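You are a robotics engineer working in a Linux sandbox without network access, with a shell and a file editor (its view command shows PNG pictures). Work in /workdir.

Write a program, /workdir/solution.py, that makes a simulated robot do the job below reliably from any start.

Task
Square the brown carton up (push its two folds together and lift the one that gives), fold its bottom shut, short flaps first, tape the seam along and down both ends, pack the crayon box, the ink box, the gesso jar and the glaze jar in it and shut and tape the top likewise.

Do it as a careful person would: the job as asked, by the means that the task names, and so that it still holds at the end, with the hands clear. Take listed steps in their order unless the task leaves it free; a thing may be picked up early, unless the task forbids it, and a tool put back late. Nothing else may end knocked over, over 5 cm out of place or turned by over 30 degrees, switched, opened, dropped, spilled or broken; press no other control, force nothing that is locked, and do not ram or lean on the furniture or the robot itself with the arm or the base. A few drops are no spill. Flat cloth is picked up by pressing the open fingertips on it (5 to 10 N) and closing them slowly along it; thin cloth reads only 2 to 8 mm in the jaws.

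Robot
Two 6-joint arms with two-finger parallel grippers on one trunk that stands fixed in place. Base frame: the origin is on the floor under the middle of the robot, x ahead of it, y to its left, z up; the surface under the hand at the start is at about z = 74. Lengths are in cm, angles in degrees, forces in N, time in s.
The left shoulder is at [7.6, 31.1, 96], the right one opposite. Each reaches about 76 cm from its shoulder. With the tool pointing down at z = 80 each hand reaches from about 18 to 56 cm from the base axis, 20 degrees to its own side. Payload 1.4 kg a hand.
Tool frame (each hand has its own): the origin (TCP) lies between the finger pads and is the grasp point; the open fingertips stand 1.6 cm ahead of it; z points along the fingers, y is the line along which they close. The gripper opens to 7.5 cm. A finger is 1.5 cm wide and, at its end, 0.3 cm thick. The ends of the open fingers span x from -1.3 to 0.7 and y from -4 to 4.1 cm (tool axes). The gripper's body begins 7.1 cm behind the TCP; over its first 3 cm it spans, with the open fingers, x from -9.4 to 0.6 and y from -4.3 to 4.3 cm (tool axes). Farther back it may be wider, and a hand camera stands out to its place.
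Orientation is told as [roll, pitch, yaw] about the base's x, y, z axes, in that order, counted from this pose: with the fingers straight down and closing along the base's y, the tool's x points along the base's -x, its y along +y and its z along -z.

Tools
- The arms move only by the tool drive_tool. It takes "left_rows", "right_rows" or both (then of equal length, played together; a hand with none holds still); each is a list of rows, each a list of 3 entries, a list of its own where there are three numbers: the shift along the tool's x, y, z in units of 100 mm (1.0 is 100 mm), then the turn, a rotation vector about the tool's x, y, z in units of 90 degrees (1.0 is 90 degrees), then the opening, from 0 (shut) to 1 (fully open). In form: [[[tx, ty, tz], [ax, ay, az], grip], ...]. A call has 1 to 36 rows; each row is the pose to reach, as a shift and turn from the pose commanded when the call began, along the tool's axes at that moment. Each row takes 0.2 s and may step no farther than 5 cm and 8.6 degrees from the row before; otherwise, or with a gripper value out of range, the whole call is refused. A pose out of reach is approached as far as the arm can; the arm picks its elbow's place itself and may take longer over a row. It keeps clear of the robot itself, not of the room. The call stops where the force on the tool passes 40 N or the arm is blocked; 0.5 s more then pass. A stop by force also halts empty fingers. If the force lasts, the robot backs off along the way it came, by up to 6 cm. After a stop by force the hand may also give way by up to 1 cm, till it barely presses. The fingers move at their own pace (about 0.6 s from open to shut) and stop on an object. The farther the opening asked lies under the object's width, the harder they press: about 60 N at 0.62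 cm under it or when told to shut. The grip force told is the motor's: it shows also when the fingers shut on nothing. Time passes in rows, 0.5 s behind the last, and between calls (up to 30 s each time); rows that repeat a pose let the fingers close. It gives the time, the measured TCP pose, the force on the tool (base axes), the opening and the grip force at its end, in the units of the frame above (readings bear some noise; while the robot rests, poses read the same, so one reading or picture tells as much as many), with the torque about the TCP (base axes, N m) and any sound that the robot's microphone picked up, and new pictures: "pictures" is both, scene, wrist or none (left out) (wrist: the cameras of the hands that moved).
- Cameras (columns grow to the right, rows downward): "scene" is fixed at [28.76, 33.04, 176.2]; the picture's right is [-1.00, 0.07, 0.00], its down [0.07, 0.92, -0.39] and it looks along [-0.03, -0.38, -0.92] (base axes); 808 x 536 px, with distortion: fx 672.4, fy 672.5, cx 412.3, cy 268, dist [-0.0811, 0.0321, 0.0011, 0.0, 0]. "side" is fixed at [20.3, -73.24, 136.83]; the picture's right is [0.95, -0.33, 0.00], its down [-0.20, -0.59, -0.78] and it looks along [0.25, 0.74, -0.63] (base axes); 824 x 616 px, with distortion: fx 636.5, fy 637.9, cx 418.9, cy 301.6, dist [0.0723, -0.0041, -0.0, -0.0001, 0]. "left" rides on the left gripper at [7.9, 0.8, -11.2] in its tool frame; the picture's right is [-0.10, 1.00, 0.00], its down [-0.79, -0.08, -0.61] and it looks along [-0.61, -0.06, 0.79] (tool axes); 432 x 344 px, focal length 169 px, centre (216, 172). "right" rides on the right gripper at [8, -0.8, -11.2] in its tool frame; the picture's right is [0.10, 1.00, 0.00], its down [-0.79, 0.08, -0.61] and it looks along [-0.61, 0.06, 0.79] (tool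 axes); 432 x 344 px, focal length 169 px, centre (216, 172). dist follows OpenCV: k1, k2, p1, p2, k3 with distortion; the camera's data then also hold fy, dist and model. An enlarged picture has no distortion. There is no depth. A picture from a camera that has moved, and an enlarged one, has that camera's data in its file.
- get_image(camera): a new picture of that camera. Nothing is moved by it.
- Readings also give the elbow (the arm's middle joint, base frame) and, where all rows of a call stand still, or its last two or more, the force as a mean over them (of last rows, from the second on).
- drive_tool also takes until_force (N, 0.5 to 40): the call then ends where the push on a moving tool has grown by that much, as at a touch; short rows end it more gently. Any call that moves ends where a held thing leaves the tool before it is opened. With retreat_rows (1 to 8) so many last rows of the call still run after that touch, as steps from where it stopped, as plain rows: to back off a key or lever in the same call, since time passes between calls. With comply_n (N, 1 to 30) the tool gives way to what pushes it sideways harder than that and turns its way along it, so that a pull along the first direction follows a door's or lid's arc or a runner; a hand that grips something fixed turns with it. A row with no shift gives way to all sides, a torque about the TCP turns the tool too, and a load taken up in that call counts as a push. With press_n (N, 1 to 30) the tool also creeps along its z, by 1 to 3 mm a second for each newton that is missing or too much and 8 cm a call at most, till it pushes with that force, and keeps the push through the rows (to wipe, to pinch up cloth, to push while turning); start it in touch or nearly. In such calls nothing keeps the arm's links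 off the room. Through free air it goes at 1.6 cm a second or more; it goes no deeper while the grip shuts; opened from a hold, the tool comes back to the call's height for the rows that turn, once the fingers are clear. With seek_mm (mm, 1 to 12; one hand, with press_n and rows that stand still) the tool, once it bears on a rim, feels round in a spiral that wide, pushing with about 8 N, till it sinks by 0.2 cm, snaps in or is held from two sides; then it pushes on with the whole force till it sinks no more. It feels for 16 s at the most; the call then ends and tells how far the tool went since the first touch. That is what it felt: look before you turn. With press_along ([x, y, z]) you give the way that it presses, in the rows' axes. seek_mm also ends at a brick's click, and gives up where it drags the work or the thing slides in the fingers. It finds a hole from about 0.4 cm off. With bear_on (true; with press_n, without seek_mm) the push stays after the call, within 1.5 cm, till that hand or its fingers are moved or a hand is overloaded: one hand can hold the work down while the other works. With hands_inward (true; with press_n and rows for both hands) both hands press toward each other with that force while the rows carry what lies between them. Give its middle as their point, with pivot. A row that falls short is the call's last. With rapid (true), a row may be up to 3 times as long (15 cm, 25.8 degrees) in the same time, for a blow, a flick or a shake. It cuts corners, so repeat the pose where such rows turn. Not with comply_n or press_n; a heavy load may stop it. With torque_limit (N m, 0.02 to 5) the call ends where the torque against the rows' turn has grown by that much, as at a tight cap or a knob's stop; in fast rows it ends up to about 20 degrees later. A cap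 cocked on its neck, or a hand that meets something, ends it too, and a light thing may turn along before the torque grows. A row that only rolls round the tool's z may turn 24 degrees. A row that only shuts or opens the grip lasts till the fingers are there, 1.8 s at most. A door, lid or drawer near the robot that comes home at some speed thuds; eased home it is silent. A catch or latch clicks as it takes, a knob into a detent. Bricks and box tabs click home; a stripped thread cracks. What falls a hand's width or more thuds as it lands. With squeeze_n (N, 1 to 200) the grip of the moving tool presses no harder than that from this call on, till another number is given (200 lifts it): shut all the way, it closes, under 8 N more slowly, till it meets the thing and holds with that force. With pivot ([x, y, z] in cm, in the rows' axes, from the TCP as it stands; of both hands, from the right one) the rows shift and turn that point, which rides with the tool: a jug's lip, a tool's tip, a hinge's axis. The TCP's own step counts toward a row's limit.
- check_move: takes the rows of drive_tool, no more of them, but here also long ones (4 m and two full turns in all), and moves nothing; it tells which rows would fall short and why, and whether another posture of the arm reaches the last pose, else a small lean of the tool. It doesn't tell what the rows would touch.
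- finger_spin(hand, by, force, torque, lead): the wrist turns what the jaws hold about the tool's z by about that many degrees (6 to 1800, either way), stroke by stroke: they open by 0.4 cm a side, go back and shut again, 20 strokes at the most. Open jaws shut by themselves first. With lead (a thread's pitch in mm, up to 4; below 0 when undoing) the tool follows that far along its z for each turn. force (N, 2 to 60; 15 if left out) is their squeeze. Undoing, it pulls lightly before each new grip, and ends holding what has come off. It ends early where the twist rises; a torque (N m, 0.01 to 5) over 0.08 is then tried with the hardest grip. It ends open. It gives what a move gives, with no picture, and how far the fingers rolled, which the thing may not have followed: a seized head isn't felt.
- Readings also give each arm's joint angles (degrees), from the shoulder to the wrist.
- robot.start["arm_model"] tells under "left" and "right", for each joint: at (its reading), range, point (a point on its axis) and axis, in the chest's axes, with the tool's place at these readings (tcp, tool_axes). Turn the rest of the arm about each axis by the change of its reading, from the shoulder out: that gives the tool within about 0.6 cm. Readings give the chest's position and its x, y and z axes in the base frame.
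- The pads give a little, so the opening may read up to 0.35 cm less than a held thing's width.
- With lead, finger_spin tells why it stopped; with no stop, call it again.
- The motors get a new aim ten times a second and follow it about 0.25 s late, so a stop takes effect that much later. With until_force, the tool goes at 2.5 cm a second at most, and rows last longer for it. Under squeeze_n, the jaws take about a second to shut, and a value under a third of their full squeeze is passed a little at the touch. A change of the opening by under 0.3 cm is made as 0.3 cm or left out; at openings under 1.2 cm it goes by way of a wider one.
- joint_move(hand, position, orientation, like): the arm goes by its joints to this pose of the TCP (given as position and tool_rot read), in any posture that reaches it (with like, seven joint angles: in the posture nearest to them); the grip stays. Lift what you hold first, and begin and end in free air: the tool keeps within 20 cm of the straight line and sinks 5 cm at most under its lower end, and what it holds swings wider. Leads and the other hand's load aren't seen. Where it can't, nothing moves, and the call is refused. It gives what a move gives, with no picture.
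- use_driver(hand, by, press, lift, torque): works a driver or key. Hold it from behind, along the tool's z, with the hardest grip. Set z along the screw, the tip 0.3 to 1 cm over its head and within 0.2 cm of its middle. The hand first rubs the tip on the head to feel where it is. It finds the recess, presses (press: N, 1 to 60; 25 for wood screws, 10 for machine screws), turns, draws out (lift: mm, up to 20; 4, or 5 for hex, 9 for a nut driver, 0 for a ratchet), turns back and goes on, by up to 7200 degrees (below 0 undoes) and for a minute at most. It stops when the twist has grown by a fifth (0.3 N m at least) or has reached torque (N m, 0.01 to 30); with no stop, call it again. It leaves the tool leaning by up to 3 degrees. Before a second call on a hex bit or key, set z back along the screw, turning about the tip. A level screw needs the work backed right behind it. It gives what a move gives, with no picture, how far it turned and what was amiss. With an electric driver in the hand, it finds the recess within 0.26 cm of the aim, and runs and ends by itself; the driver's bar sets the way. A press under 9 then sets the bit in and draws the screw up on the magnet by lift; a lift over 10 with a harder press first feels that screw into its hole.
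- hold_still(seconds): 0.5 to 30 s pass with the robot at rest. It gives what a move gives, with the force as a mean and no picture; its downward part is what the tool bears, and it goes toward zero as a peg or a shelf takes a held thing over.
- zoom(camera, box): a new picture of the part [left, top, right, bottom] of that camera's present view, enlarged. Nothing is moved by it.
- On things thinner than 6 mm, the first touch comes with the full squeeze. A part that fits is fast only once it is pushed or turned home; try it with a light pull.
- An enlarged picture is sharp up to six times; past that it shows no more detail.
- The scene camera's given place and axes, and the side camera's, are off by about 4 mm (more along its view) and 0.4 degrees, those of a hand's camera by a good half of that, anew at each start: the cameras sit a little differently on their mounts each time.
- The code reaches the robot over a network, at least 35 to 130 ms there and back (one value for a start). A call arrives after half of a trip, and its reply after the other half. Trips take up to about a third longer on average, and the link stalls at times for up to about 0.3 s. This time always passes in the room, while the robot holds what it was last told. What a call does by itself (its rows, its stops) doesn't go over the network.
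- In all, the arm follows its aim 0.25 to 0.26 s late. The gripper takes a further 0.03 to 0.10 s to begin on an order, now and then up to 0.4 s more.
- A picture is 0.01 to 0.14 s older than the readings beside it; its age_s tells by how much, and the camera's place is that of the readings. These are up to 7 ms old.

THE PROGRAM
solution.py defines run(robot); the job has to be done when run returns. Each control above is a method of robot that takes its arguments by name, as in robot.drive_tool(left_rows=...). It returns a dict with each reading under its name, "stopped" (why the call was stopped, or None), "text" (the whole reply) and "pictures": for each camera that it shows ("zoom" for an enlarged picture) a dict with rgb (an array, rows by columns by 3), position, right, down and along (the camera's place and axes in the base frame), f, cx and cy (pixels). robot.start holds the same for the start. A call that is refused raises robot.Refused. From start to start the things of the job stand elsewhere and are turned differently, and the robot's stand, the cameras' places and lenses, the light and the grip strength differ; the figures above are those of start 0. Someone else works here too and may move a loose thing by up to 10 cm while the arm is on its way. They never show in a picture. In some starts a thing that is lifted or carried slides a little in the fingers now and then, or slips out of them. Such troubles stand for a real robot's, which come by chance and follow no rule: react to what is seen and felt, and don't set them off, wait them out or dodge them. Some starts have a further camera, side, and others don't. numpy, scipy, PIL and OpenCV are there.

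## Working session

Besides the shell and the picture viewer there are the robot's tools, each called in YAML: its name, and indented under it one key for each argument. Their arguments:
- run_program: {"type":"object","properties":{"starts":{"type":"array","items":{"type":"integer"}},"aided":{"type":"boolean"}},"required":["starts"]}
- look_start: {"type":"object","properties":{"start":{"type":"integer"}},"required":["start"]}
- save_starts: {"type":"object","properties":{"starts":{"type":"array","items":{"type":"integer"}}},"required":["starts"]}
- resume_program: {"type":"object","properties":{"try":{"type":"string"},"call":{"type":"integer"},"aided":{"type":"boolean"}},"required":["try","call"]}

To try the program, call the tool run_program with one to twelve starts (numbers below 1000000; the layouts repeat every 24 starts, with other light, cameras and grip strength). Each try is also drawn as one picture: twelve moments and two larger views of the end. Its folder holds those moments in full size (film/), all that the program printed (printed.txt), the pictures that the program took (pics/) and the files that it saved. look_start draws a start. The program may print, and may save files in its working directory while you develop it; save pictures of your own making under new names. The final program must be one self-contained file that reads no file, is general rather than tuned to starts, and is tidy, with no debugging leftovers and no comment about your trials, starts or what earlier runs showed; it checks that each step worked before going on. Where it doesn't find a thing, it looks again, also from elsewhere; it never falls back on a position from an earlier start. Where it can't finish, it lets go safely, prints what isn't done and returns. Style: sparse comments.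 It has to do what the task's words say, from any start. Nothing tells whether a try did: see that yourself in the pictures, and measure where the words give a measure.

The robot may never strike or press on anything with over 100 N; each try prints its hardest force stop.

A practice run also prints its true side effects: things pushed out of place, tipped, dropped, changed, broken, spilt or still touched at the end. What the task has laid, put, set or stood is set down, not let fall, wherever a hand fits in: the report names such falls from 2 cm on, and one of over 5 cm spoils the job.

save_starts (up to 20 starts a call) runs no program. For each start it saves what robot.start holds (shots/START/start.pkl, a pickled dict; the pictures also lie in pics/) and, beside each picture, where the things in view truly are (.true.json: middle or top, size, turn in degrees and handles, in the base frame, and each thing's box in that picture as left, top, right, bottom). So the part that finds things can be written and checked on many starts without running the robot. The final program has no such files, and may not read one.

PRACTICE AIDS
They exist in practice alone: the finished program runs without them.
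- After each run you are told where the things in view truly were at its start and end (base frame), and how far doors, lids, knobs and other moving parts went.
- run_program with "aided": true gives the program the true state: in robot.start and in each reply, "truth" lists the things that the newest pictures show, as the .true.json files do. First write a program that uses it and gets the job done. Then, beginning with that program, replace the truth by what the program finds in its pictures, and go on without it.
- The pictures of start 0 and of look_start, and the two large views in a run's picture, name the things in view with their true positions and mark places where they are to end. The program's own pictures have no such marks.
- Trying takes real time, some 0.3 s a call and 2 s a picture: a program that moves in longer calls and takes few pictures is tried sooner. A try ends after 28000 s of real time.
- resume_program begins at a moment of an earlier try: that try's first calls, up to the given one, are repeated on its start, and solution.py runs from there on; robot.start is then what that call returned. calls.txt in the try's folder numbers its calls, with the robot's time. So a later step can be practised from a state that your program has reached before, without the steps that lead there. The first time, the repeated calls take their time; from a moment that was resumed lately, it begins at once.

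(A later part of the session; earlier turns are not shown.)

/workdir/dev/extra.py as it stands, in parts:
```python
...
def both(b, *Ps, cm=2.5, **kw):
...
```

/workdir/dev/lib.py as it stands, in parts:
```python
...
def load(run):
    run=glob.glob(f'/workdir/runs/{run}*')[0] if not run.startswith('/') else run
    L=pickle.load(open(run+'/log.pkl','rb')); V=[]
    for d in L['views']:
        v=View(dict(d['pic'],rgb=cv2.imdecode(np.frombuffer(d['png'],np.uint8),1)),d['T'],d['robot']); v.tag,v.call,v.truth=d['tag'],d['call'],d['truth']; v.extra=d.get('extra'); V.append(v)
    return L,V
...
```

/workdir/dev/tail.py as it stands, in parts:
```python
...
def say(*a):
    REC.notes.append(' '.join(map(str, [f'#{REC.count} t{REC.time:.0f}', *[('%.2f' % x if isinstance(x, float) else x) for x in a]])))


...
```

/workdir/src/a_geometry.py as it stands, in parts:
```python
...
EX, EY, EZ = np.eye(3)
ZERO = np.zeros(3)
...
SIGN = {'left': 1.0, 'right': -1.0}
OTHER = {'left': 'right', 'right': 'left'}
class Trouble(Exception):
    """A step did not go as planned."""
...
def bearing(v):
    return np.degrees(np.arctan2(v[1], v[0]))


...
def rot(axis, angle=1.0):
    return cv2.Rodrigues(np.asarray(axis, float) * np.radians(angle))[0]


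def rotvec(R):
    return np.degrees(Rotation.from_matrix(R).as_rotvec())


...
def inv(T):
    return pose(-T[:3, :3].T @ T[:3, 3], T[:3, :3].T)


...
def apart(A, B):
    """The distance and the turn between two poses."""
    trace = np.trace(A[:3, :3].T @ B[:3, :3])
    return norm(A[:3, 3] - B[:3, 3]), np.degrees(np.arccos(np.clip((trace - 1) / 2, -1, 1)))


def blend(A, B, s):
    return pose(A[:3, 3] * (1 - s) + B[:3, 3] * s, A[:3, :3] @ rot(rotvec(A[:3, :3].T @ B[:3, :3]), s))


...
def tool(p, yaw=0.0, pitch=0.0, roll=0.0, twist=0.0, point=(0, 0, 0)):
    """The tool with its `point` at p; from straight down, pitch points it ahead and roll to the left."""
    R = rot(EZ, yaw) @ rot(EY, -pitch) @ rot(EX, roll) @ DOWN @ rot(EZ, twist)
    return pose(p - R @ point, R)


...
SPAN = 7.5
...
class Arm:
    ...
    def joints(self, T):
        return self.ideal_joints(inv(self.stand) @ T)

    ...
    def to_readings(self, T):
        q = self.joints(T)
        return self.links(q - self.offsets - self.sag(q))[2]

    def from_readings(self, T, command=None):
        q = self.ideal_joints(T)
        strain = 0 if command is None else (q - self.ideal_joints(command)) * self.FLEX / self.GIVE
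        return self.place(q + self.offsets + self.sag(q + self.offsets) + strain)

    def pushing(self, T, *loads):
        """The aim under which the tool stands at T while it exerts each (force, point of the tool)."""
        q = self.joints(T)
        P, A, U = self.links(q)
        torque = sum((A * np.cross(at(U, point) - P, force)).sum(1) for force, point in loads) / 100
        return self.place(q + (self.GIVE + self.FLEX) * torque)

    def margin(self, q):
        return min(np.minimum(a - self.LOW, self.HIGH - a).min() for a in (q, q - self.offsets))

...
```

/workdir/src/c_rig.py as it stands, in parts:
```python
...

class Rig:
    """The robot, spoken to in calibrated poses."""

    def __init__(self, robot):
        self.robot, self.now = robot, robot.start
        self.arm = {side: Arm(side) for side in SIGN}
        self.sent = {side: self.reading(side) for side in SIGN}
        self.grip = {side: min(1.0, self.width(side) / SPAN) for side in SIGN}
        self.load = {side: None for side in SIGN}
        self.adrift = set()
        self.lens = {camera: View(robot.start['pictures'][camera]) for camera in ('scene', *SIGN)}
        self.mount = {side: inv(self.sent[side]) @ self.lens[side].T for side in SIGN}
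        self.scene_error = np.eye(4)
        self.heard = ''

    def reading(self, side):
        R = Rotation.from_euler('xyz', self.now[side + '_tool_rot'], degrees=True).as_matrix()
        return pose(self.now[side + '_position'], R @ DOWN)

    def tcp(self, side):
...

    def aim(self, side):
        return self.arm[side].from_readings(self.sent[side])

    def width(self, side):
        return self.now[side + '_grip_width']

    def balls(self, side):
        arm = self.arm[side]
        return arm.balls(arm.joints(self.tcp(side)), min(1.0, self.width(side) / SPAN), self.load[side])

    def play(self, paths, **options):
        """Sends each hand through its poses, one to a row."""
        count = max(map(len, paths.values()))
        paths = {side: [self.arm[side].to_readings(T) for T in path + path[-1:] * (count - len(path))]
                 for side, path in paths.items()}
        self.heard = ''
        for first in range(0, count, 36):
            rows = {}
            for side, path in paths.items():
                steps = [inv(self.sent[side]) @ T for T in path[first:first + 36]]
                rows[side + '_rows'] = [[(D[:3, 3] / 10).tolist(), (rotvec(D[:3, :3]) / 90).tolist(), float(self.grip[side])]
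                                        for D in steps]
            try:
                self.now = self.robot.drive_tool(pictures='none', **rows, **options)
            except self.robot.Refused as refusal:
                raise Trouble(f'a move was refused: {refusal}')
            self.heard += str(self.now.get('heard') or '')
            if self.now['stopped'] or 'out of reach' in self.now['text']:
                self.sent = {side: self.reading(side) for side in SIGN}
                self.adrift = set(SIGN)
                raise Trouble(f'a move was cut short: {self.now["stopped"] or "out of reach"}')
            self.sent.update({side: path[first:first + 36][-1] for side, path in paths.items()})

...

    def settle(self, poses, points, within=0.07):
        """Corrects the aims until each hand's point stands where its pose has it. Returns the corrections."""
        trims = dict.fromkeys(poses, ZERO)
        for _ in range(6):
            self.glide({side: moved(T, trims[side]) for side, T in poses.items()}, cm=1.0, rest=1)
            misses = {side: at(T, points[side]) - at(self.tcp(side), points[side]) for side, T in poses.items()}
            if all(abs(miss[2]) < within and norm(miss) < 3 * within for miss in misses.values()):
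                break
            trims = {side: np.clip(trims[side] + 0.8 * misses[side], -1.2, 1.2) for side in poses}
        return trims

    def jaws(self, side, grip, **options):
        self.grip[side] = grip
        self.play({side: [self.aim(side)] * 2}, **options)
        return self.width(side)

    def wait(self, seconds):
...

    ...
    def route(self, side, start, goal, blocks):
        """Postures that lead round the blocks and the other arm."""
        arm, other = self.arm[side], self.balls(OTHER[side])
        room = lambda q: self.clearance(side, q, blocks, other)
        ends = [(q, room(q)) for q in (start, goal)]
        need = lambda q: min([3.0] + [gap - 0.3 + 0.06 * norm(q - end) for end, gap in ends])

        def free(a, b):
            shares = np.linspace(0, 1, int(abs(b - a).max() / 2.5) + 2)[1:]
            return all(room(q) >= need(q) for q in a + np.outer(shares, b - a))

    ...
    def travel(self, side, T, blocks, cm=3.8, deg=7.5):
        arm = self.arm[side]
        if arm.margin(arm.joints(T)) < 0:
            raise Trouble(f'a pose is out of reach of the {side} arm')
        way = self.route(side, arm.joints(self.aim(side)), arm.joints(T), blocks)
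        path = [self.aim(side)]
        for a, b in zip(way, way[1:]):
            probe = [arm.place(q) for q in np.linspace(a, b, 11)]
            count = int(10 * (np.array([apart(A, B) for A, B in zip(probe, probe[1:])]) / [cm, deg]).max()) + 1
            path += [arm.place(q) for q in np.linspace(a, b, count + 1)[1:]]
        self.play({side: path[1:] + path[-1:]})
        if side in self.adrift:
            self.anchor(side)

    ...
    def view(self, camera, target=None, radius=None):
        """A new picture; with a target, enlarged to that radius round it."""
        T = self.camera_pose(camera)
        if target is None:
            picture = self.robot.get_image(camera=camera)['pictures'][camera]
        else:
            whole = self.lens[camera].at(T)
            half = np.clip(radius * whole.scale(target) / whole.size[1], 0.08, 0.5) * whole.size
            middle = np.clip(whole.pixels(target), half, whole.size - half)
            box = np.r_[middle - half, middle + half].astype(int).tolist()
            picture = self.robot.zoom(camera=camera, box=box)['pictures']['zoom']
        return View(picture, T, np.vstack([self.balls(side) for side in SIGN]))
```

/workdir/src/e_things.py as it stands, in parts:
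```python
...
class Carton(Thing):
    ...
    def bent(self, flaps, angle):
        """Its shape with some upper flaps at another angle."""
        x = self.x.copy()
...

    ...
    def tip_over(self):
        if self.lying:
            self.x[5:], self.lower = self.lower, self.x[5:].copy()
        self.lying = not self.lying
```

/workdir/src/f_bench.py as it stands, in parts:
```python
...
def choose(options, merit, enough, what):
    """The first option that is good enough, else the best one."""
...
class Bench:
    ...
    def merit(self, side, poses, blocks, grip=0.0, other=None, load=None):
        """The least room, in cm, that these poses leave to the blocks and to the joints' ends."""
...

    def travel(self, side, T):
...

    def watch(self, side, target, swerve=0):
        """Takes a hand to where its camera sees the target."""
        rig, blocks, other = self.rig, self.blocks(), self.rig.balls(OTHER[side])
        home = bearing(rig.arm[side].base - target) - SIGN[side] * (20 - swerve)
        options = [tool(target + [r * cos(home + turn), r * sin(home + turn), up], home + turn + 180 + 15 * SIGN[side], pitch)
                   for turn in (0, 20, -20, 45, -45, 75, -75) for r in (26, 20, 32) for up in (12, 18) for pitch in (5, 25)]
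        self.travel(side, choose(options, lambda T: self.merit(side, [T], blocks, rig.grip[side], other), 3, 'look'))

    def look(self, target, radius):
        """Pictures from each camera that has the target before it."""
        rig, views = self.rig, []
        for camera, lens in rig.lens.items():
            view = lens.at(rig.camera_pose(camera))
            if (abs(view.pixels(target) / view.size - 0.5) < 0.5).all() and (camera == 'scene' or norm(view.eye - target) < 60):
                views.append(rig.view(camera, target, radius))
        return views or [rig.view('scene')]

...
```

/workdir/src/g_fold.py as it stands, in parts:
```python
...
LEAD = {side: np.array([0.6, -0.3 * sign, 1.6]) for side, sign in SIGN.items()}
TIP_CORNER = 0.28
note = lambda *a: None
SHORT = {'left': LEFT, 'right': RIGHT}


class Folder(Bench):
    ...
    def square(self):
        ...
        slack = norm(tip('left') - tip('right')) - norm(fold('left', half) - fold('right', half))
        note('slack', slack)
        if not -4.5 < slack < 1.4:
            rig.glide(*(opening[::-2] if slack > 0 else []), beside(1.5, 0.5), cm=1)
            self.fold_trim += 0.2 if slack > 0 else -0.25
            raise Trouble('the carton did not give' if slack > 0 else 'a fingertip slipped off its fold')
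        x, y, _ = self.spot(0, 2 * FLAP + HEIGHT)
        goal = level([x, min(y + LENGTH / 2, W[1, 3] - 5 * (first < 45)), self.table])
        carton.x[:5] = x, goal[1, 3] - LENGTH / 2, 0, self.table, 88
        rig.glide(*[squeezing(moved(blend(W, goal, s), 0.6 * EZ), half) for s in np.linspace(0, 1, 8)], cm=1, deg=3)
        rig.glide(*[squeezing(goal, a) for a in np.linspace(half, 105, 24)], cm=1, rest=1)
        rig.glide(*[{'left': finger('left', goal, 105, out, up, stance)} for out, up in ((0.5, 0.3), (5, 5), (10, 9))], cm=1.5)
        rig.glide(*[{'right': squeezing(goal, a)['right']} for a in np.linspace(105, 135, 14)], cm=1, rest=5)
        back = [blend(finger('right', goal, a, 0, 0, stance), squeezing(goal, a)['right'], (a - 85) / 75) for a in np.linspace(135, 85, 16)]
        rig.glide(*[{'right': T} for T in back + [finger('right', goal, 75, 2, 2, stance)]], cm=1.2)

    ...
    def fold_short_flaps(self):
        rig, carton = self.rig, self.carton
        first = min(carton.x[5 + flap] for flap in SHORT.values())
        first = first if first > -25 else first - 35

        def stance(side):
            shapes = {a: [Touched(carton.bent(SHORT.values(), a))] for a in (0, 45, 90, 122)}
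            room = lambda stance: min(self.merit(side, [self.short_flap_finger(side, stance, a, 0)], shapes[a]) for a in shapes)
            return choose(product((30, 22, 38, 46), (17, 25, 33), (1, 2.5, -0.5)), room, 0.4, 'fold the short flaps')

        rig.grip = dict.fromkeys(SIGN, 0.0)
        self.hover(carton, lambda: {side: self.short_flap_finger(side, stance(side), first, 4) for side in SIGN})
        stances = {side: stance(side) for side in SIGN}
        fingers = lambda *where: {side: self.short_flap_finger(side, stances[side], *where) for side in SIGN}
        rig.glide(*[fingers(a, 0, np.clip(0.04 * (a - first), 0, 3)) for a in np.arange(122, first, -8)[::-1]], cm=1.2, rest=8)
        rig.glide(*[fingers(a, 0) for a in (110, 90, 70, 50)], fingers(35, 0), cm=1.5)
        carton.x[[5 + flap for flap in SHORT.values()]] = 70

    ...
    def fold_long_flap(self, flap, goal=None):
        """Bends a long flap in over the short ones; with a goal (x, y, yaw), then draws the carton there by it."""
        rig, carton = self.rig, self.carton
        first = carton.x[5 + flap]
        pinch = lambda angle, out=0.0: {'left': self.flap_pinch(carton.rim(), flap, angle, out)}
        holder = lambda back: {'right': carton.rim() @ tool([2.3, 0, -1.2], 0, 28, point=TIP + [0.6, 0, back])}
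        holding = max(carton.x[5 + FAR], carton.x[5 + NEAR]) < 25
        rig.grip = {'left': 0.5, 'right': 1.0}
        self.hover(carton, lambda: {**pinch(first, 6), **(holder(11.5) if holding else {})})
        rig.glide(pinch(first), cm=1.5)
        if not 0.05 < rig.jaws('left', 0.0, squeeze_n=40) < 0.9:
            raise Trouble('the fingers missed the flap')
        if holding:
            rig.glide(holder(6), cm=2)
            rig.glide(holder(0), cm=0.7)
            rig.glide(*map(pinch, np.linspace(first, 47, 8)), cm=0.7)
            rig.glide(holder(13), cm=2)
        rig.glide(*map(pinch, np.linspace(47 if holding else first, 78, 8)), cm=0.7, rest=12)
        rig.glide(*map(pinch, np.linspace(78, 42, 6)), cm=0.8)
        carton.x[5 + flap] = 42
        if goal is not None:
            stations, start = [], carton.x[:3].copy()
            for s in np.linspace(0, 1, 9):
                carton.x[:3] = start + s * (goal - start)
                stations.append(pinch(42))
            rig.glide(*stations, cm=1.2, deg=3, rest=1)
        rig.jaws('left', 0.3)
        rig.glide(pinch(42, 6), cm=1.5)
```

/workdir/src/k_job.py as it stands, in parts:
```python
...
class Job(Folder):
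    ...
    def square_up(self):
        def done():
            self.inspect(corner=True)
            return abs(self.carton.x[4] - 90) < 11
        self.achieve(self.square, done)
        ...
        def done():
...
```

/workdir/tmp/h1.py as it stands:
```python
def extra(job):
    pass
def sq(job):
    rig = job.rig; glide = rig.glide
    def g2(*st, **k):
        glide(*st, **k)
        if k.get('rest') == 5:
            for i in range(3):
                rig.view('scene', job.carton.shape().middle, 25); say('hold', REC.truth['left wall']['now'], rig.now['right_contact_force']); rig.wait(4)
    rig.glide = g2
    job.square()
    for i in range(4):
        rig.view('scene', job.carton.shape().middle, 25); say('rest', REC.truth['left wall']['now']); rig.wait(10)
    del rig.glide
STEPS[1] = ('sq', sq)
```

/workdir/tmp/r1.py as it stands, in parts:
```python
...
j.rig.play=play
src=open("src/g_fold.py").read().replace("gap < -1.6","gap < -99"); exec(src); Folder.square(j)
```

```bash
cd /workdir && python3 - <<'E'
def sub(p,a,b):
    s=open(p).read(); assert s.count(a)==1,(p,a,s.count(a)); open(p,'w').write(s.replace(a,b))
p='src/f_bench.py'
s=open(p).read(); i=s.index('    def watch('); j=s.index('    def look(')
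s=s[:i]+'''    def watch(self, side, target, swerve=0):
        """Takes a hand to where its camera sees the target past the fingertips."""
        rig, blocks, other = self.rig, self.blocks(), self.rig.balls(OTHER[side]) + [0, 0, 0, 5]
        home = bearing(rig.arm[side].base - target) - SIGN[side] * (20 - swerve)
        options = [tool(target + far * rot(EZ, home + turn) @ rot(EY, slant)[:, 2], home + turn + 180, slant - 14, point=rig.mount[side][:3, 3])
                   for turn in (0, 20, -20, 45, -45, 75, -75) for slant in (45, 35, 55, 25) for far in (40, 34, 46)]
        self.travel(side, choose(options, lambda T: self.merit(side, [T], blocks, rig.grip[side], other), 3, 'look'))

'''+s[j:]
open(p,'w').write(s)
sub('src/c_rig.py',"arm, other = self.arm[side], self.balls(OTHER[side])","arm, other = self.arm[side], self.balls(OTHER[side]) + [0, 0, 0, 3.5]")
sub('src/e_things.py',"self.x[5:], self.lower = self.lower, self.x[5:].copy()","self.x[4:], self.lower = [180 - self.x[4], *self.lower], self.x[5:].copy()")
p='src/g_fold.py'
sub(p,"np.linspace(105, 135, 14)], cm=1, rest=5)\n","np.linspace(105, 135, 14)], cm=1)\n        rig.wait(CREASE)\n")
sub(p,"cm=1.2, rest=8)\n","cm=1.2)\n        rig.wait(CREASE)\n")
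sub(p,"cm=0.7, rest=12)\n","cm=0.7)\n        rig.wait(CREASE)\n")
sub(p,"TIP_CORNER = 0.28\n","TIP_CORNER = 0.28\n# Card springs back less the longer it has been held bent.\nCREASE = 8.0\n")
sub(p,"self.table, 88\n","self.table, 90\n")
sub('src/k_job.py',"- 90) < 11","- 90) < 8")
# debugging: go on regardless of the flap checks
open('tmp/h1.py','w').write('''
_ach = Job.achieve
def ach(self, act, done, tries=3):
    if act == self.square: return _ach(self, act, done, tries)
    act(); x = self.carton.x.copy(); say('done', done()); self.carton.x[5:] = x[5:]
Job.achieve = ach
''')
E
python3 dev/mk2.py 5 tmp/h1.py; python3 dev/dry.py 0 0 | tail -3
```

```text
0 calls 0 time 0 cpu 0 [ 34.25 -16.9  -10.5 ]
```

run_program:
  starts: [27,29,32]
  aided: true

```text
start 27: the program ran to its end; ended at 367 s after 142 calls; force stops 0; side effects: none; picture: runs/050_start27/film.png
truly, at the start (base frame, cm): crayon box middle [48.5, 17.5, 75.2], turned -87.0 degrees; brown carton inside top [44.5, -3.5, 82.3], turned -90.0 degrees; ink box middle [63.5, 19.2, 75.8], turned -75.0 degrees; gesso jar middle [33.9, 15.5, 76.0], turned 64.0 degrees; glaze jar middle [37.8, 24.0, 76.0], turned -117.0 degrees; brown carton front bottom flap middle [39.9, -3.5, 74.2], turned to 0.0 degrees (shut 90.0, open 0.0); brown carton left bottom flap middle [40.3, -0.5, 74.8], turned to 0.0 degrees (shut 90.0, open 0.0); brown carton back bottom flap middle [39.9, -19.5, 75.1], turned to 0.0 degrees (shut 90.0, open 0.0); brown carton right bottom flap middle [40.2, -22.5, 74.5], turned to -0.0 degrees (shut 90.0, open 0.0); brown carton left wall middle [49.0, -0.5, 74.8], turned to 2.0 degrees (shut 90.0, open 0.0); brown carton back wall middle [49.0, -19.5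, 75.1], turned to 178.0 degrees (shut 90.0, open 0.0); brown carton right wall middle [49.0, -22.5, 74.5], turned to 2.0 degrees (shut 90.0, open 0.0); brown carton left top flap middle [57.7, -0.5, 74.8], turned to 0.0 degrees (shut 90.0, open 0.0); brown carton front top flap middle [58.1, -3.5, 74.2], turned to 0.0 degrees (shut 90.0, open 0.0); brown carton back top flap middle [58.1, -19.5, 75.1], turned to 0.0 degrees (shut 90.0, open 0.0); brown carton right top flap middle [57.7, -22.5, 74.5], turned to -0.0 degrees (shut 90.0, open 0.0)
truly, at the end (base frame, cm): brown carton middle [37.9, -17.8, 87.1], turned -45.0 degrees; crayon box middle [48.5, 17.5, 75.2], turned -87.0 degrees; brown carton inside top [43.6, -12.0, 91.6], turned -45.0 degrees; ink box middle [63.5, 19.2, 75.8], turned -75.0 degrees; gesso jar middle [33.9, 15.5, 76.0], turned 64.0 degrees; glaze jar middle [37.8, 24.0, 76.0], turned -117.0 degrees; brown carton front bottom flap middle [39.7, -15.9, 95.3], turned to 40.6 degrees (shut 90.0, open 0.0); brown carton left bottom flap middle [38.6, -7.0, 92.0], turned to 87.1 degrees (shut 90.0, open 0.0); brown carton back bottom flap middle [47.5, -8.3, 95.2], turned to 43.4 degrees (shut 90.0, open 0.0); brown carton left wall middle [35.7, -4.1, 87.1], turned to 89.2 degrees (shut 90.0, open 0.0); brown carton right bottom flap middle [48.8, -17.0, 92.0], turned to 87.3 degrees (shut 90.0, open 0.0); brown carton back wall middle [49.5, -6.3, 87.1], turned to 90.8 degrees (shut 90.0, open 0.0); brown carton right wall middle [51.6, -19.9, 87.1], turned to 89.2 degrees (shut 90.0, open 0.0); brown carton left top flap middle [35.7, -4.1, 78.4], turned to -0.0 degrees (shut 90.0, open 0.0); brown carton front top flap middle [37.9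, -17.7, 78.0], turned to 0.8 degrees (shut 90.0, open 0.0); brown carton back top flap middle [49.5, -6.3, 78.0], turned to 0.8 degrees (shut 90.0, open 0.0)
truly, parts that move: brown carton front bottom flap turns from 90 (shut) to 0 (open) degrees: 0 at the start, -1.5 to 74.9 on the way, 40.6 at the end; brown carton left bottom flap turns from 90 (shut) to 0 (open) degrees: 0 at the start, 0 to 115.8 on the way, 87.1 at the end; brown carton back bottom flap turns from 90 (shut) to 0 (open) degrees: 0 at the start, -1.5 to 77.3 on the way, 43.4 at the end; brown carton right bottom flap turns from 90 (shut) to 0 (open) degrees: -0 at the start, -0 to 124.9 on the way, 87.3 at the end; brown carton left wall turns from 90 (shut) to 0 (open) degrees: 2 at the start, 2 to 135 on the way, 89.2 at the end; brown carton back wall turns from 90 (shut) to 0 (open) degrees: 178 at the start, 45 to 178 on the way, 90.8 at the end; brown carton right wall turns from 90 (shut) to 0 (open) degrees: 2 at the start, 2 to 135 on the way, 89.2 at the end; brown carton left top flap turns from 90 (shut) to 0 (open) degrees: 0 at the start, 0 to 0 on the way, -0 at the end
ok 142 366 533

start 29: the program ran to its end; ended at 363 s after 140 calls; force stops 0; side effects: none; picture: runs/050_start29/film.png
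truly, at the start (base frame, cm): brown carton middle [44.8, -12.9, 74.2], turned -94.0 degrees; crayon box middle [39.3, 12.2, 75.2], turned -84.0 degrees; brown carton inside top [40.4, -12.6, 82.3], turned -94.0 degrees; ink box middle [53.3, 8.0, 75.8], turned -96.0 degrees; gesso jar middle [31.4, 13.4, 76.0], turned -171.0 degrees; glaze jar middle [49.9, 17.7, 76.0], turned 16.0 degrees; brown carton left bottom flap middle [36.4, -9.2, 74.8], turned to 0.0 degrees (shut 90.0, open 0.0); brown carton front bottom flap middle [35.7, -12.2, 74.2], turned to 0.0 degrees (shut 90.0, open 0.0); brown carton left wall middle [45.1, -9.9, 74.8], turned to 2.0 degrees (shut 90.0, open 0.0); brown carton back bottom flap middle [34.5, -28.1, 75.1], turned to 0.0 degrees (shut 90.0, open 0.0); brown carton right bottom flap middle [34.6, -31.2, 74.5], turned to -0.0 degrees (shut 90.0, open 0.0); brown carton back wall middle [43.6, -28.9, 75.1], turned to 178.0 degrees (shut 90.0, open 0.0); brown carton left top flap middle [53.8, -10.6, 74.8], turned to 0.0 degrees (shut 90.0, open 0.0); brown carton right wall middle [43.4, -31.9, 74.5], turned to 2.0 degrees (shut 90.0, open 0.0); brown carton front top flap middle [53.9, -13.6, 74.2], turned to 0.0 degrees (shut 90.0, open 0.0); brown carton back top flap middle [52.7, -29.6, 75.1], turned to 0.0 degrees (shut 90.0, open 0.0)
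truly, at the end (base frame, cm): brown carton middle [34.5, -17.9, 87.1], turned -45.0 degrees; crayon box middle [39.3, 12.2, 75.2], turned -84.0 degrees; brown carton inside top [40.3, -12.1, 91.6], turned -45.0 degrees; ink box middle [53.3, 8.0, 75.8], turned -96.0 degrees; gesso jar middle [31.4, 13.4, 76.0], turned -171.0 degrees; glaze jar middle [49.9, 17.7, 76.0], turned 16.0 degrees; brown carton front bottom flap middle [36.4, -16.0, 95.3], turned to 40.9 degrees (shut 90.0, open 0.0); brown carton left bottom flap middle [35.3, -7.1, 92.1], turned to 86.4 degrees (shut 90.0, open 0.0); brown carton right bottom flap middle [45.4, -17.2, 92.1], turned to 86.5 degrees (shut 90.0, open 0.0); brown carton back bottom flap middle [44.2, -8.3, 95.2], turned to 42.2 degrees (shut 90.0, open 0.0); brown carton left wall middle [32.4, -4.2, 87.1], turned to 89.9 degrees (shut 90.0, open 0.0); brown carton right wall middle [48.2, -20.0, 87.1], turned to 89.9 degrees (shut 90.0, open 0.0); brown carton back wall middle [46.1, -6.4, 87.1], turned to 90.1 degrees (shut 90.0, open 0.0); brown carton front top flap middle [34.5, -17.9, 78.0], turned to 0.1 degrees (shut 90.0, open 0.0); brown carton left top flap middle [32.4, -4.2, 78.4], turned to -0.0 degrees (shut 90.0, open 0.0); brown carton right top flap middle [48.2, -20.0, 78.4], turned to -0.0 degrees (shut 90.0, open 0.0)
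truly, parts that move: brown carton left bottom flap turns from 90 (shut) to 0 (open) degrees: 0 at the start, 0 to 115.4 on the way, 86.4 at the end; brown carton front bottom flap turns from 90 (shut) to 0 (open) degrees: 0 at the start, -0.9 to 74.8 on the way, 40.9 at the end; brown carton left wall turns from 90 (shut) to 0 (open) degrees: 2 at the start, 2 to 135 on the way, 89.9 at the end; brown carton back bottom flap turns from 90 (shut) to 0 (open) degrees: 0 at the start, 0 to 77 on the way, 42.2 at the end; brown carton right bottom flap turns from 90 (shut) to 0 (open) degrees: -0 at the start, -0 to 117.2 on the way, 86.5 at the end; brown carton back wall turns from 90 (shut) to 0 (open) degrees: 178 at the start, 45 to 178 on the way, 90.1 at the end; brown carton left top flap turns from 90 (shut) to 0 (open) degrees: 0 at the start, 0 to 0 on the way, -0 at the end; brown carton right wall turns from 90 (shut) to 0 (open) degrees: 2 at the start, 2 to 135 on the way, 89.9 at the end
ok 140 362 514

start 32: the program ran to its end; ended at 219 s after 85 calls; force stops 0; side effects: kit carton right is still touched; kit carton left is still touched; picture: runs/050_start32/film.png
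truly, at the start (base frame, cm): crayon box middle [53.5, 2.5, 75.2], turned -87.0 degrees; brown carton inside top [49.5, -18.5, 82.3], turned -90.0 degrees; ink box middle [65.6, 0.9, 75.8], turned -54.0 degrees; gesso jar middle [45.6, -1.1, 76.0], turned -52.0 degrees; glaze jar middle [45.2, 9.5, 76.0], turned -74.0 degrees; brown carton front bottom flap middle [44.9, -18.5, 74.2], turned to 0.0 degrees (shut 90.0, open 0.0); brown carton left bottom flap middle [45.3, -15.5, 74.8], turned to 0.0 degrees (shut 90.0, open 0.0); brown carton back bottom flap middle [44.9, -34.5, 75.1], turned to 0.0 degrees (shut 90.0, open 0.0); brown carton right bottom flap middle [45.2, -37.5, 74.5], turned to -0.0 degrees (shut 90.0, open 0.0); brown carton left wall middle [54.0, -15.5, 74.8], turned to 2.0 degrees (shut 90.0, open 0.0); brown carton back wall middle [54.0, -34.5, 75.1], turned to 178.0 degrees (shut 90.0, open 0.0); brown carton right wall middle [54.0, -37.5, 74.5], turned to 2.0 degrees (shut 90.0, open 0.0); brown carton left top flap middle [62.7, -15.5, 74.8], turned to 0.0 degrees (shut 90.0, open 0.0); brown carton front top flap middle [63.1, -18.5, 74.2], turned to 0.0 degrees (shut 90.0, open 0.0); brown carton back top flap middle [63.1, -34.5, 75.1], turned to 0.0 degrees (shut 90.0, open 0.0); brown carton right top flap middle [62.7, -37.5, 74.5], turned to -0.0 degrees (shut 90.0, open 0.0)
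truly, at the end (base frame, cm): brown carton middle [48.6, -23.6, 74.2], turned -90.0 degrees; crayon box middle [53.5, 2.5, 75.2], turned -87.0 degrees; brown carton inside top [44.2, -23.6, 82.4], turned -90.0 degrees; ink box middle [65.6, 0.9, 75.8], turned -54.0 degrees; gesso jar middle [45.7, -0.7, 76.0], turned -55.0 degrees; glaze jar middle [45.2, 9.5, 76.0], turned -74.0 degrees; brown carton right bottom flap middle [39.8, -34.6, 82.4], turned to -0.0 degrees (shut 90.0, open 0.0); brown carton left bottom flap middle [40.0, -12.3, 82.4], turned to -0.0 degrees (shut 90.0, open 0.0); brown carton left wall middle [48.7, -12.3, 82.4], turned to 91.0 degrees (shut 90.0, open 0.0); brown carton right wall middle [48.6, -34.7, 82.4], turned to 91.0 degrees (shut 90.0, open 0.0); brown carton left top flap middle [57.4, -12.4, 82.4], turned to -0.0 degrees (shut 90.0, open 0.0); brown carton right top flap middle [57.3, -34.7, 82.4], turned to -0.0 degrees (shut 90.0, open 0.0); brown carton back bottom flap middle [39.5, -23.3, 90.5], turned to 0.0 degrees (shut 90.0, open 0.0); brown carton back wall middle [48.6, -23.3, 90.5], turned to 89.0 degrees (shut 90.0, open 0.0); brown carton front bottom flap middle [39.5, -23.6, 74.2], turned to 0.8 degrees (shut 90.0, open 0.0); brown carton back top flap middle [57.8, -23.4, 90.5], turned to 0.0 degrees (shut 90.0, open 0.0)
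truly, parts that move: brown carton front bottom flap turns from 90 (shut) to 0 (open) degrees: 0 at the start, 0 to 0.8 on the way, 0.8 at the end; brown carton left bottom flap turns from 90 (shut) to 0 (open) degrees: 0 at the start, 0 to 0 on the way, -0 at the end; brown carton back bottom flap turns from 90 (shut) to 0 (open) degrees: 0 at the start, 0 to 0 on the way, 0 at the end; brown carton right bottom flap turns from 90 (shut) to 0 (open) degrees: -0 at the start, -0 to -0 on the way, -0 at the end; brown carton left wall turns from 90 (shut) to 0 (open) degrees: 2 at the start, 2 to 135 on the way, 91 at the end; brown carton back wall turns from 90 (shut) to 0 (open) degrees: 178 at the start, 45 to 178 on the way, 89 at the end; brown carton right wall turns from 90 (shut) to 0 (open) degrees: 2 at the start, 2 to 135 on the way, 91 at the end; brown carton left top flap turns from 90 (shut) to 0 (open) degrees: 0 at the start, 0 to 0 on the way, -0 at the end
FAILED 2 Trouble('a pose is out of reach of the left arm')
```

```bash
cd /workdir && cat > dev/nt.sh <<'E'
#!/bin/bash
# nt.sh RUN [tail]
for f in /workdir/runs/$1*/notes.txt; do echo "== $f" | sed 's#/workdir/runs/##'; grep -v 'poor fit\|\. touch \|\. settled\|t0 == 0' $f | sed 's/axis \[[^]]*\] //; s/  */ /g; s/ bottom/B/g; s/ top/T/g; s/see carton/c/; s/ tilt [0-9]*//; s/ age 0//; s/\. / /g; s/'"'"'//g' | cut -c1-${W:-200} | tail -${2:-100}; done
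E
chmod +x dev/nt.sh; dev/nt.sh 050
```

```text
== 050_start27/notes.txt
#50 t79 table 73.70 front 33.00 leaflet [ 63.8 -11.62 -0.45 73.7 ] (cart, [48.3, -11.5, 0.2]) (tape, [54.0, -40.1, -0.2]) (cray, [47.8, 17.5, -87.0]) (ink , [62.8, 19.0, 104.5]) (gess, [33.4, 15.6, 0.
#50 t79 == 1 square the carton up
#55 t106 c [ 48 -11.55 -0.6 73.7 1.8 0 0 0 0 ] q 0.61 3 true [ 49 -11.5 74.65] corner 2.00 yaw -90.00 {}
#64 t123  touching [-4.03 -0.4 0.27] [ -3.91 -37.87 1.08]
#65 t130  slack -0.31
#76 t164 c [ 42.95 -12.3 1.2 73.7 91.8 0 0 0 0 ] q 0.58 3 true [ 43.75 -12.4 82.4 ] corner 92.10 yaw -89.00 {}
#76 t164 == 2 turn itsB up
#81 t200 c [ 42.9 -12.6 1.2 73.7 95.4 0 0 0 0 ] q 0.41 3 true [ 43.75 -12.4 82.4 ] corner 92.10 yaw -89.00 {}
#91 t224 c [ 43.4 -11.8 3.6 73.7 100.2 0 0 0 0 ] q 0.38 3 true [ 44.1 -11.85 87.1 ] corner 80.90 yaw -87.00 {}
#91 t224 done True
#91 t224 == 3 fold the shortB flaps
#96 t238 c [ 43.4 -11.85 2.4 73.7 99.8 0 0 0 0 ] q 0.44 3 true [ 44.1 -11.85 87.1 ] corner 80.90 yaw -87.00 {}
#104 t263 c [ 44.4 -11.35 4.8 73.7 92 0 74 0 70 ] q 0.47 3 true [ 45.1 -11.35 87.1 ] corner 87.60 yaw -85.00 {leftB: 68, rightB: 74}
#104 t263 done True
#104 t263 == 4 fold the nearB flap
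#109 t279 c [ 44.3 -11.3 4.35 73.7 91 0 70 0 70 ] q 0.39 3 true [ 45.1 -11.35 87.1 ] corner 87.60 yaw -85.00 {leftB: 68, rightB: 74}
#125 t318 c [ 44.7 -11.3 4.2 73.7 91 -2 70 42 70 ] q 0.46 3 true [ 45.35 -11.15 87.1 ] corner 88.60 yaw -85.00 {frontB: 41, leftB: 87, rightB: 85}
#125 t318 done True
#125 t318 == 5 fold the farB flap
#129 t330 c [ 44.65 -11.2 3.9 73.7 91 0 70 42 70 ] q 0.44 3 true [ 45.35 -11.15 87.1 ] corner 88.60 yaw -85.00 {frontB: 41, leftB: 87, rightB: 85}
#142 t366 c [ 42.8 -11.95 44.85 73.7 89.4 42 70 42 70 ] q 0.39 3 true [ 43.65 -12 87.1 ] corner 89.20 yaw -45.00 {frontB: 40, leftB: 87, backB: 43, rightB: 87}
#142 t366 done True
== 050_start29/notes.txt
#50 t80 table 74.05 front 28.00 leaflet [ 58.3 -16.46 -1.65 74.05] (cart, [43.4, -20.9, -4.8]) (tape, [48.3, -48.5, -1.6]) (cray, [38.8, 12.2, -84.0]) (ink , [52.6, 7.9, -96.0]) (gess, [30.8, 13.4, 0.
#50 t80 == 1 square the carton up
#55 t107 c [ 43.3 -20.95 -4.8 74.05 1.6 0 0 0 0 ] q 0.61 3 true [ 44.25 -20.9 74.65] corner 2.00 yaw -94.00 {}
#62 t121  touching [-1.92 -0.33 0.48] [ -1.94 -37.73 1.01]
#63 t128  slack -0.40
#74 t162 c [ 39.9 -18.25 1.05 74.05 92 0 0 0 0 ] q 0.57 3 true [ 40.8 -18.3 82.4] corner 92.10 yaw -89.00 {}
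#74 t162 == 2 turn itsB up
#79 t197 c [ 39.95 -18.35 1.05 74.05 92.6 0 0 0 0 ] q 0.56 3 true [ 40.8 -18.3 82.4] corner 92.10 yaw -89.00 {}
#89 t221 c [ 41.35 -11.95 0.45 74.05 89.4 0 0 0 0 ] q 0.47 3 true [ 41.95 -11.95 87.1 ] corner 91.00 yaw -90.00 {}
#89 t221 done True
#89 t221 == 3 fold the shortB flaps
#94 t235 c [ 41.3 -12 0.15 74.05 89.4 0 0 0 0 ] q 0.50 3 true [ 41.95 -11.95 87.1 ] corner 91.00 yaw -90.00 {}
#102 t260 c [ 41.45 -12.1 0.3 74.05 89 0 70 0 98 ] q 0.43 3 true [ 42.1 -11.9 87.1] corner 91.00 yaw -90.00 {leftB: 68, rightB: 69}
#102 t260 done True
#102 t260 == 4 fold the nearB flap
#107 t274 c [ 41.4 -11.9 -0.15 74.05 89.4 0 70 0 70 ] q 0.48 3 true [ 42.1 -11.9 87.1] corner 91.00 yaw -90.00 {leftB: 68, rightB: 69}
#123 t315 c [ 41.7 -11.9 -0.3 74.05 89.2 -2 70 42 70 ] q 0.45 3 true [ 42.4 -11.9 87.1] corner 90.70 yaw -90.00 {leftB: 85, frontB: 41, rightB: 87}
#123 t315 done True
#123 t315 == 5 fold the farB flap
#127 t327 c [ 41.7 -11.9 -0.15 74.05 89.2 0 70 42 70 ] q 0.46 3 true [ 42.4 -11.9 87.1] corner 90.70 yaw -90.00 {leftB: 85, frontB: 41, rightB: 87}
#140 t363 c [ 39.6 -12.15 44.55 74.05 90.2 42 70 42 70 ] q 0.42 3 true [ 40.3 -12.1 87.1] corner 89.90 yaw -45.00 {leftB: 86, frontB: 40, backB: 42, rightB: 86}
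#140 t363 done True
== 050_start32/notes.txt
#50 t82 table 73.75 front 38.00 leaflet [ 68.95 -26.44 0 73.75] (cart, [53.6, -26.6, 0.3]) (tape, [59.2, -54.8, 0.0]) (cray, [52.9, 2.5, 92.5]) (ink , [64.9, 0.8, -54.5]) (gess, [45.1, -1.1, 0.0]) (gl
#50 t82 == 1 square the carton up
#55 t113 c [ 53.6 -26.45 0.15 73.75 1.6 0 0 0 0 ] q 0.58 3 true [ 54 -26.5 74.65] corner 2.00 yaw -90.00 {}
#66 t132  touching [-2 -0.41 0.48] [ -1.98 -37.68 1 ]
#67 t139  slack -0.51
#78 t174 c [ 48.25 -23.3 0.3 73.75 91.8 0 0 0 0 ] q 0.50 3 true [ 48.6 -23.4 82.4] corner 92.20 yaw -90.00 {}
#78 t174 == 2 turn itsB up
#83 t212 c [ 47.9 -23.35 0.3 73.75 92 0 0 0 0 ] q 0.52 3 true [ 48.6 -23.4 82.4] corner 92.20 yaw -90.00 {}
#85 t219 Traceback (most recent call last):
 File "solution.py", line 1412, in run
 STEPS[k][1](job)
 ~~~~~~~~~~~^^^^^
 File "solution.py", line 1264, in tip
 self.achieve(lambda: self.turn(self.spot(0, depth), True), done)
 ~~~~~~~~~~~~^^^^^^^^^^^^^^^^^^^^^^^^^^^^^^^^^^^^^^^^^^^^^^^^^^^^
 File "solution.py", line 1428, in ach
 act(); x = self.carton.x.copy(); say(done, done()); self.carton.x[5:] = x[5:]
 ~~~^^
 File "solution.py", line 1264, in <lambda>
 self.achieve(lambda: self.turn(self.spot(0, depth), True), done)
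 ~~~~~~~~~^^^^^^^^^^^^^^^^^^^^^^^^^^^
 File "solution.py", line 1166, in turn
 rig.glide(*way, cm=1.2, deg=4)
 ~~~~~~~~~^^^^^^^^^^^^^^^^^^^^^
 File "solution.py", line 511, in glide
 raise Trouble(fa pose is out of reach of the {side} arm)
<run_path>.Trouble: a pose is out of reach of the left arm
```

```bash
cd /workdir && cat > tmp/t2.py <<'E'
exec(open('/workdir/dev/lib.py').read())
LAY=pickle.load(open('tmp/layouts.pkl','rb'))
for k in range(24):
    T={}
    for f in glob.glob(f'shots/{k}/pics/*.true.json'):
        d=json.load(open(f)); d=d['things'] if isinstance(d,dict) and 'things' in d else d
        for t in d: T[t['name']]=t
    g=lambda n:(np.round(T[n]['centre'][:2],1).tolist(),T[n].get('yaw')) if n in T else None
    print(k,[n for n in ('brown carton left wall','leaflet','red tape gun','crayon box','ink box','gesso jar','glaze jar') if n not in T], g('leaflet'), g('red tape gun'),LAY[k]['front'] if k in LAY else '', LAY[k]['x']['leaflet'][:2] if k in LAY else '',LAY[k]['x']['tape gun'][:2] if k in LAY else '')
E
python3 tmp/t2.py
```

```text
0 ['leaflet', 'red tape gun'] None None 23.0 [ 53.5  -16.56] [ 50.   -46.05]
1 ['leaflet', 'red tape gun'] None None 33.0 [ 64.1  -16.46] [ 52.95 -46.35]
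2 ['leaflet', 'red tape gun'] None None 38.0 [ 68.65 -17.19] [ 59.5  -45.75]
3 [] ([74.1, -11.5], -90.0) ([51.4, -41.0], 0.0) 33.0 [ 63.75 -11.63] [ 54.  -40.1]
4 ['leaflet', 'red tape gun'] None None 38.0 [ 69.05 -11.84] [ 67.5 -40.8]
5 [] ([68.4, -16.4], -91.0) ([45.5, -49.2], -1.0) 28.0 [ 58.25 -16.45] [ 48.25 -48.4 ]
6 ['leaflet', 'red tape gun'] None None 32.0 [ 63.45 -12.29] [ 54.8  -41.75]
7 ['leaflet', 'red tape gun'] None None 27.0 [ 58.25 -21.38] [ 48.6 -49.8]
8 ['leaflet', 'red tape gun'] None None 38.0 [ 68.95 -26.48] [ 59.1 -54.8]
9 ['leaflet'] None ([51.8, -42.1], 2.0) 34.0 [ 64.7  -11.23] [ 55.55 -40.55]
10 ['leaflet', 'red tape gun'] None None 34.0 [ 64.75 -11.8 ] [ 55.15 -40.4 ]
11 ['leaflet', 'red tape gun'] None None 34.0 [ 64.5  -21.36] [ 62.85 -50.9 ]
12 ['red tape gun'] ([69.1, -21.5], -90.0) None   
13 ['leaflet', 'red tape gun'] None None   
14 ['leaflet', 'red tape gun'] None None   
15 ['red tape gun'] ([69.1, -11.5], -90.0) None   
16 ['leaflet', 'red tape gun'] None None   
17 ['leaflet', 'red tape gun'] None None   
18 ['leaflet', 'red tape gun'] None None   
19 ['leaflet', 'red tape gun'] None None   
20 ['leaflet', 'red tape gun'] None None   
21 ['leaflet', 'red tape gun'] None None   
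22 ['leaflet', 'red tape gun'] None None   
23 ['leaflet', 'red tape gun'] None None   
```

```bash
cd /workdir && cat > dev/ed.py <<'E'
def sub(p,a,b,n=1):
    p='/workdir/src/'+p if '/' not in p else p
    s=open(p).read(); assert s.count(a)==n,(p,a,s.count(a)); open(p,'w').write(s.replace(a,b))
def between(p,a,b,new):
    p='/workdir/src/'+p if '/' not in p else p
    s=open(p).read(); i=s.index(a); j=s.index(b,i+1) if b else len(s); open(p,'w').write(s[:i]+new+s[j:])
E
python3 - <<'E'
exec(open('/workdir/dev/ed.py').read())
p='c_rig.py'
sub(p,'''class Rig:
''','''def spaced(last, stations, cm, deg):
    """Steps of at most that size from the hands' last poses through the stations."""
    steps = []
    for station in stations:
        count = int((np.array([apart(last[side], T) for side, T in station.items()]) / [cm, deg]).max()) + 1
        steps += [{side: blend(last[side], T, (i + 1) / count) for side, T in station.items()} for i in range(count)]
        last = station
    return steps


class Rig:
''')
sub(p,"        self.load = {side: None for side in SIGN}\n","        self.load, self.weight, self.aims = dict.fromkeys(SIGN), dict.fromkeys(SIGN, (ZERO, ZERO)), {}\n")
sub(p,"        return self.arm[side].from_readings(self.sent[side])\n","        return self.aims[side] if side in self.aims else self.tcp(side)\n")
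sub(p,'''    def balls(self, side):
        arm = self.arm[side]
        return arm.balls(arm.joints(self.tcp(side)), min(1.0, self.width(side) / SPAN), self.load[side])
''','''    def balls(self, side, loaded=True):
        arm = self.arm[side]
        return arm.balls(arm.joints(self.tcp(side)), min(1.0, self.width(side) / SPAN), self.load[side] if loaded else None)
''')
between(p,"    def play(","    def settle(",'''    def play(self, steps, **options):
        """Sends the hands through their poses, a step to a row, bearing what they carry."""
        told = [{side: self.arm[side].to_readings(self.arm[side].pushing(T, self.weight[side])) for side, T in step.items()} for step in steps]
        told, self.heard = spaced(self.sent, told, 4.9, 8.5), ''
        while told:
            batch, told = told[:36], told[36:]
            rows = {side + '_rows': [[(D[:3, 3] / 10).tolist(), (rotvec(D[:3, :3]) / 90).tolist(), float(self.grip[side])]
                                     for D in (inv(self.sent[side]) @ step[side] for step in batch)] for side in batch[0]}
            try:
                self.now = self.robot.drive_tool(pictures='none', **rows, **options)
            except self.robot.Refused as refusal:
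                raise Trouble(f'a move was refused: {refusal}')
            self.heard += str(self.now.get('heard') or '')
            if self.now['stopped'] or 'out of reach' in self.now['text']:
                self.sent.update({side: self.reading(side) for side in batch[0]})
                self.aims.update({side: self.tcp(side) for side in batch[0]})
                self.adrift.update(batch[0])
                raise Trouble(f'a move was cut short: {self.now["stopped"] or "out of reach"}')
            self.sent.update(batch[-1])
        self.aims.update(steps[-1])

    def glide(self, *stations, cm=2.5, deg=6.0, rest=0, **options):
        """Straight moves through the stations, each a pose for one hand or both."""
        for station in stations:
            for side, T in station.items():
                if self.arm[side].margin(self.arm[side].joints(T)) < 0:
                    raise Trouble(f'a pose is out of reach of the {side} arm')
        steps = spaced({side: self.aim(side) for side in SIGN}, stations, cm, deg)
        self.play(steps + steps[-1:] * rest, **options)

''')
sub(p,"self.play({side: [self.aim(side)] * 2}, **options)","self.play([{side: self.aim(side)}] * 2, **options)")
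sub(p,"        path = [self.aim(side)]\n","        path = []\n")
sub(p,"self.play({side: path[1:] + path[-1:]})","self.play([{side: T} for T in path + path[-1:]])")
sub(p,"np.vstack([self.balls(side) for side in SIGN])","np.vstack([self.balls(side, False) for side in SIGN])")
E
sed -n 60,107p src/d_calibrate.py; grep -n "sent\b" src/*.py | grep -v c_rig; python3 - <<'E'
import pickle,re,glob
for f in ['runs/044_start56/log.pkl']:
    for r in pickle.load(open('/workdir/'+f,'rb'))['log']:
        if r.get('stopped'): print(r['stopped'])
E
```

```text
    nudges, rows = [nudge(d * step) for d in np.eye(6)], np.arange(len(i))
    for scale in np.repeat([2, 0.6, 0.2, 0.1], 4):
        C = cameras(x)
        error = miss(C[i], C[j], rays_i, rays_j)
        by_camera = np.zeros((len(i), len(C), 6))
        for k, N in enumerate(nudges):
            by_camera[rows, i, k] = miss((C @ N)[i], C[j], rays_i, rays_j) - error
            by_camera[rows, j, k] = miss(C[i], (C @ N)[j], rays_i, rays_j) - error
        changes = [np.linalg.inv(C) @ cameras(x + d * step) for d in np.eye(len(x))]
        by_error = np.array([np.column_stack([D[:, :3, 3], rotvec(D[:, :3, :3])]).ravel() for D in changes])
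        J = by_camera.reshape(len(i), -1) @ by_error.T / step ** 2
        spread = np.maximum(noise, scale)
        weight = 0.3 / (spread * (1 + (error / spread) ** 2)) ** 2
        x = x - np.linalg.solve(J.T @ (J * weight[:, None]) + np.diag(SPREAD ** -2), J.T @ (weight * error) + x / SPREAD ** 2)
    C = cameras(x)
    return x, int((abs(miss(C[i], C[j], rays_i, rays_j)) < 2 * noise).sum())


def calibrate(rig, blocks):
    """Finds the errors of arms and cameras from features seen in several pictures. Returns the corrected views."""
    shots, readings = [], []
    rig.grip = dict.fromkeys(SIGN, 0.0)
    for side in SIGN:
        rig.travel(side, PARK[side], blocks)
    for side in SIGN:
        for T in [rig.arm[side].place(np.array(q, float)) for q in POSTURES[side]]:
            rig.travel(side, T, blocks)
            shots.append((side, rig.view(side)))
            readings.append(rig.reading(side))
        rig.travel(side, PARK[side], blocks)
    shots += [('scene', rig.view('scene')), ('scene', rig.view('scene', np.array([52, -12, 76]), 36))]
    seen = [(side, rig.arm[side].ideal_joints(T)) for (side, _), T in zip(shots, readings)]
    seen = [(side, q + rig.arm[side].sag(q)) for side, q in seen]

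    def cameras(x):
        for side, part in zip(SIGN, (x[:18], x[18:36])):
            rig.arm[side].calibrate(part)
        rig.scene_error = nudge(x[36:])
        hands = [rig.arm[side].place(q + rig.arm[side].offsets) @ rig.mount[side] @ rig.arm[side].mount for side, q in seen]
        return np.array(hands + [rig.camera_pose('scene')] * 2)

    x, agreeing = adjust(cameras, matches(shots))
    if agreeing < 300:
        raise Trouble('arms and cameras could not be calibrated')
    return [View(view.picture, T, carried(T @ inv(view.T), view.robot) if camera in SIGN else view.robot)
            for (camera, view), T in zip(shots, cameras(x))]


stopped in row 25 (left hand): the force on the tool passed its limit at 40 N (the readings are from after the stop); the commanded pose is now the measured one
```

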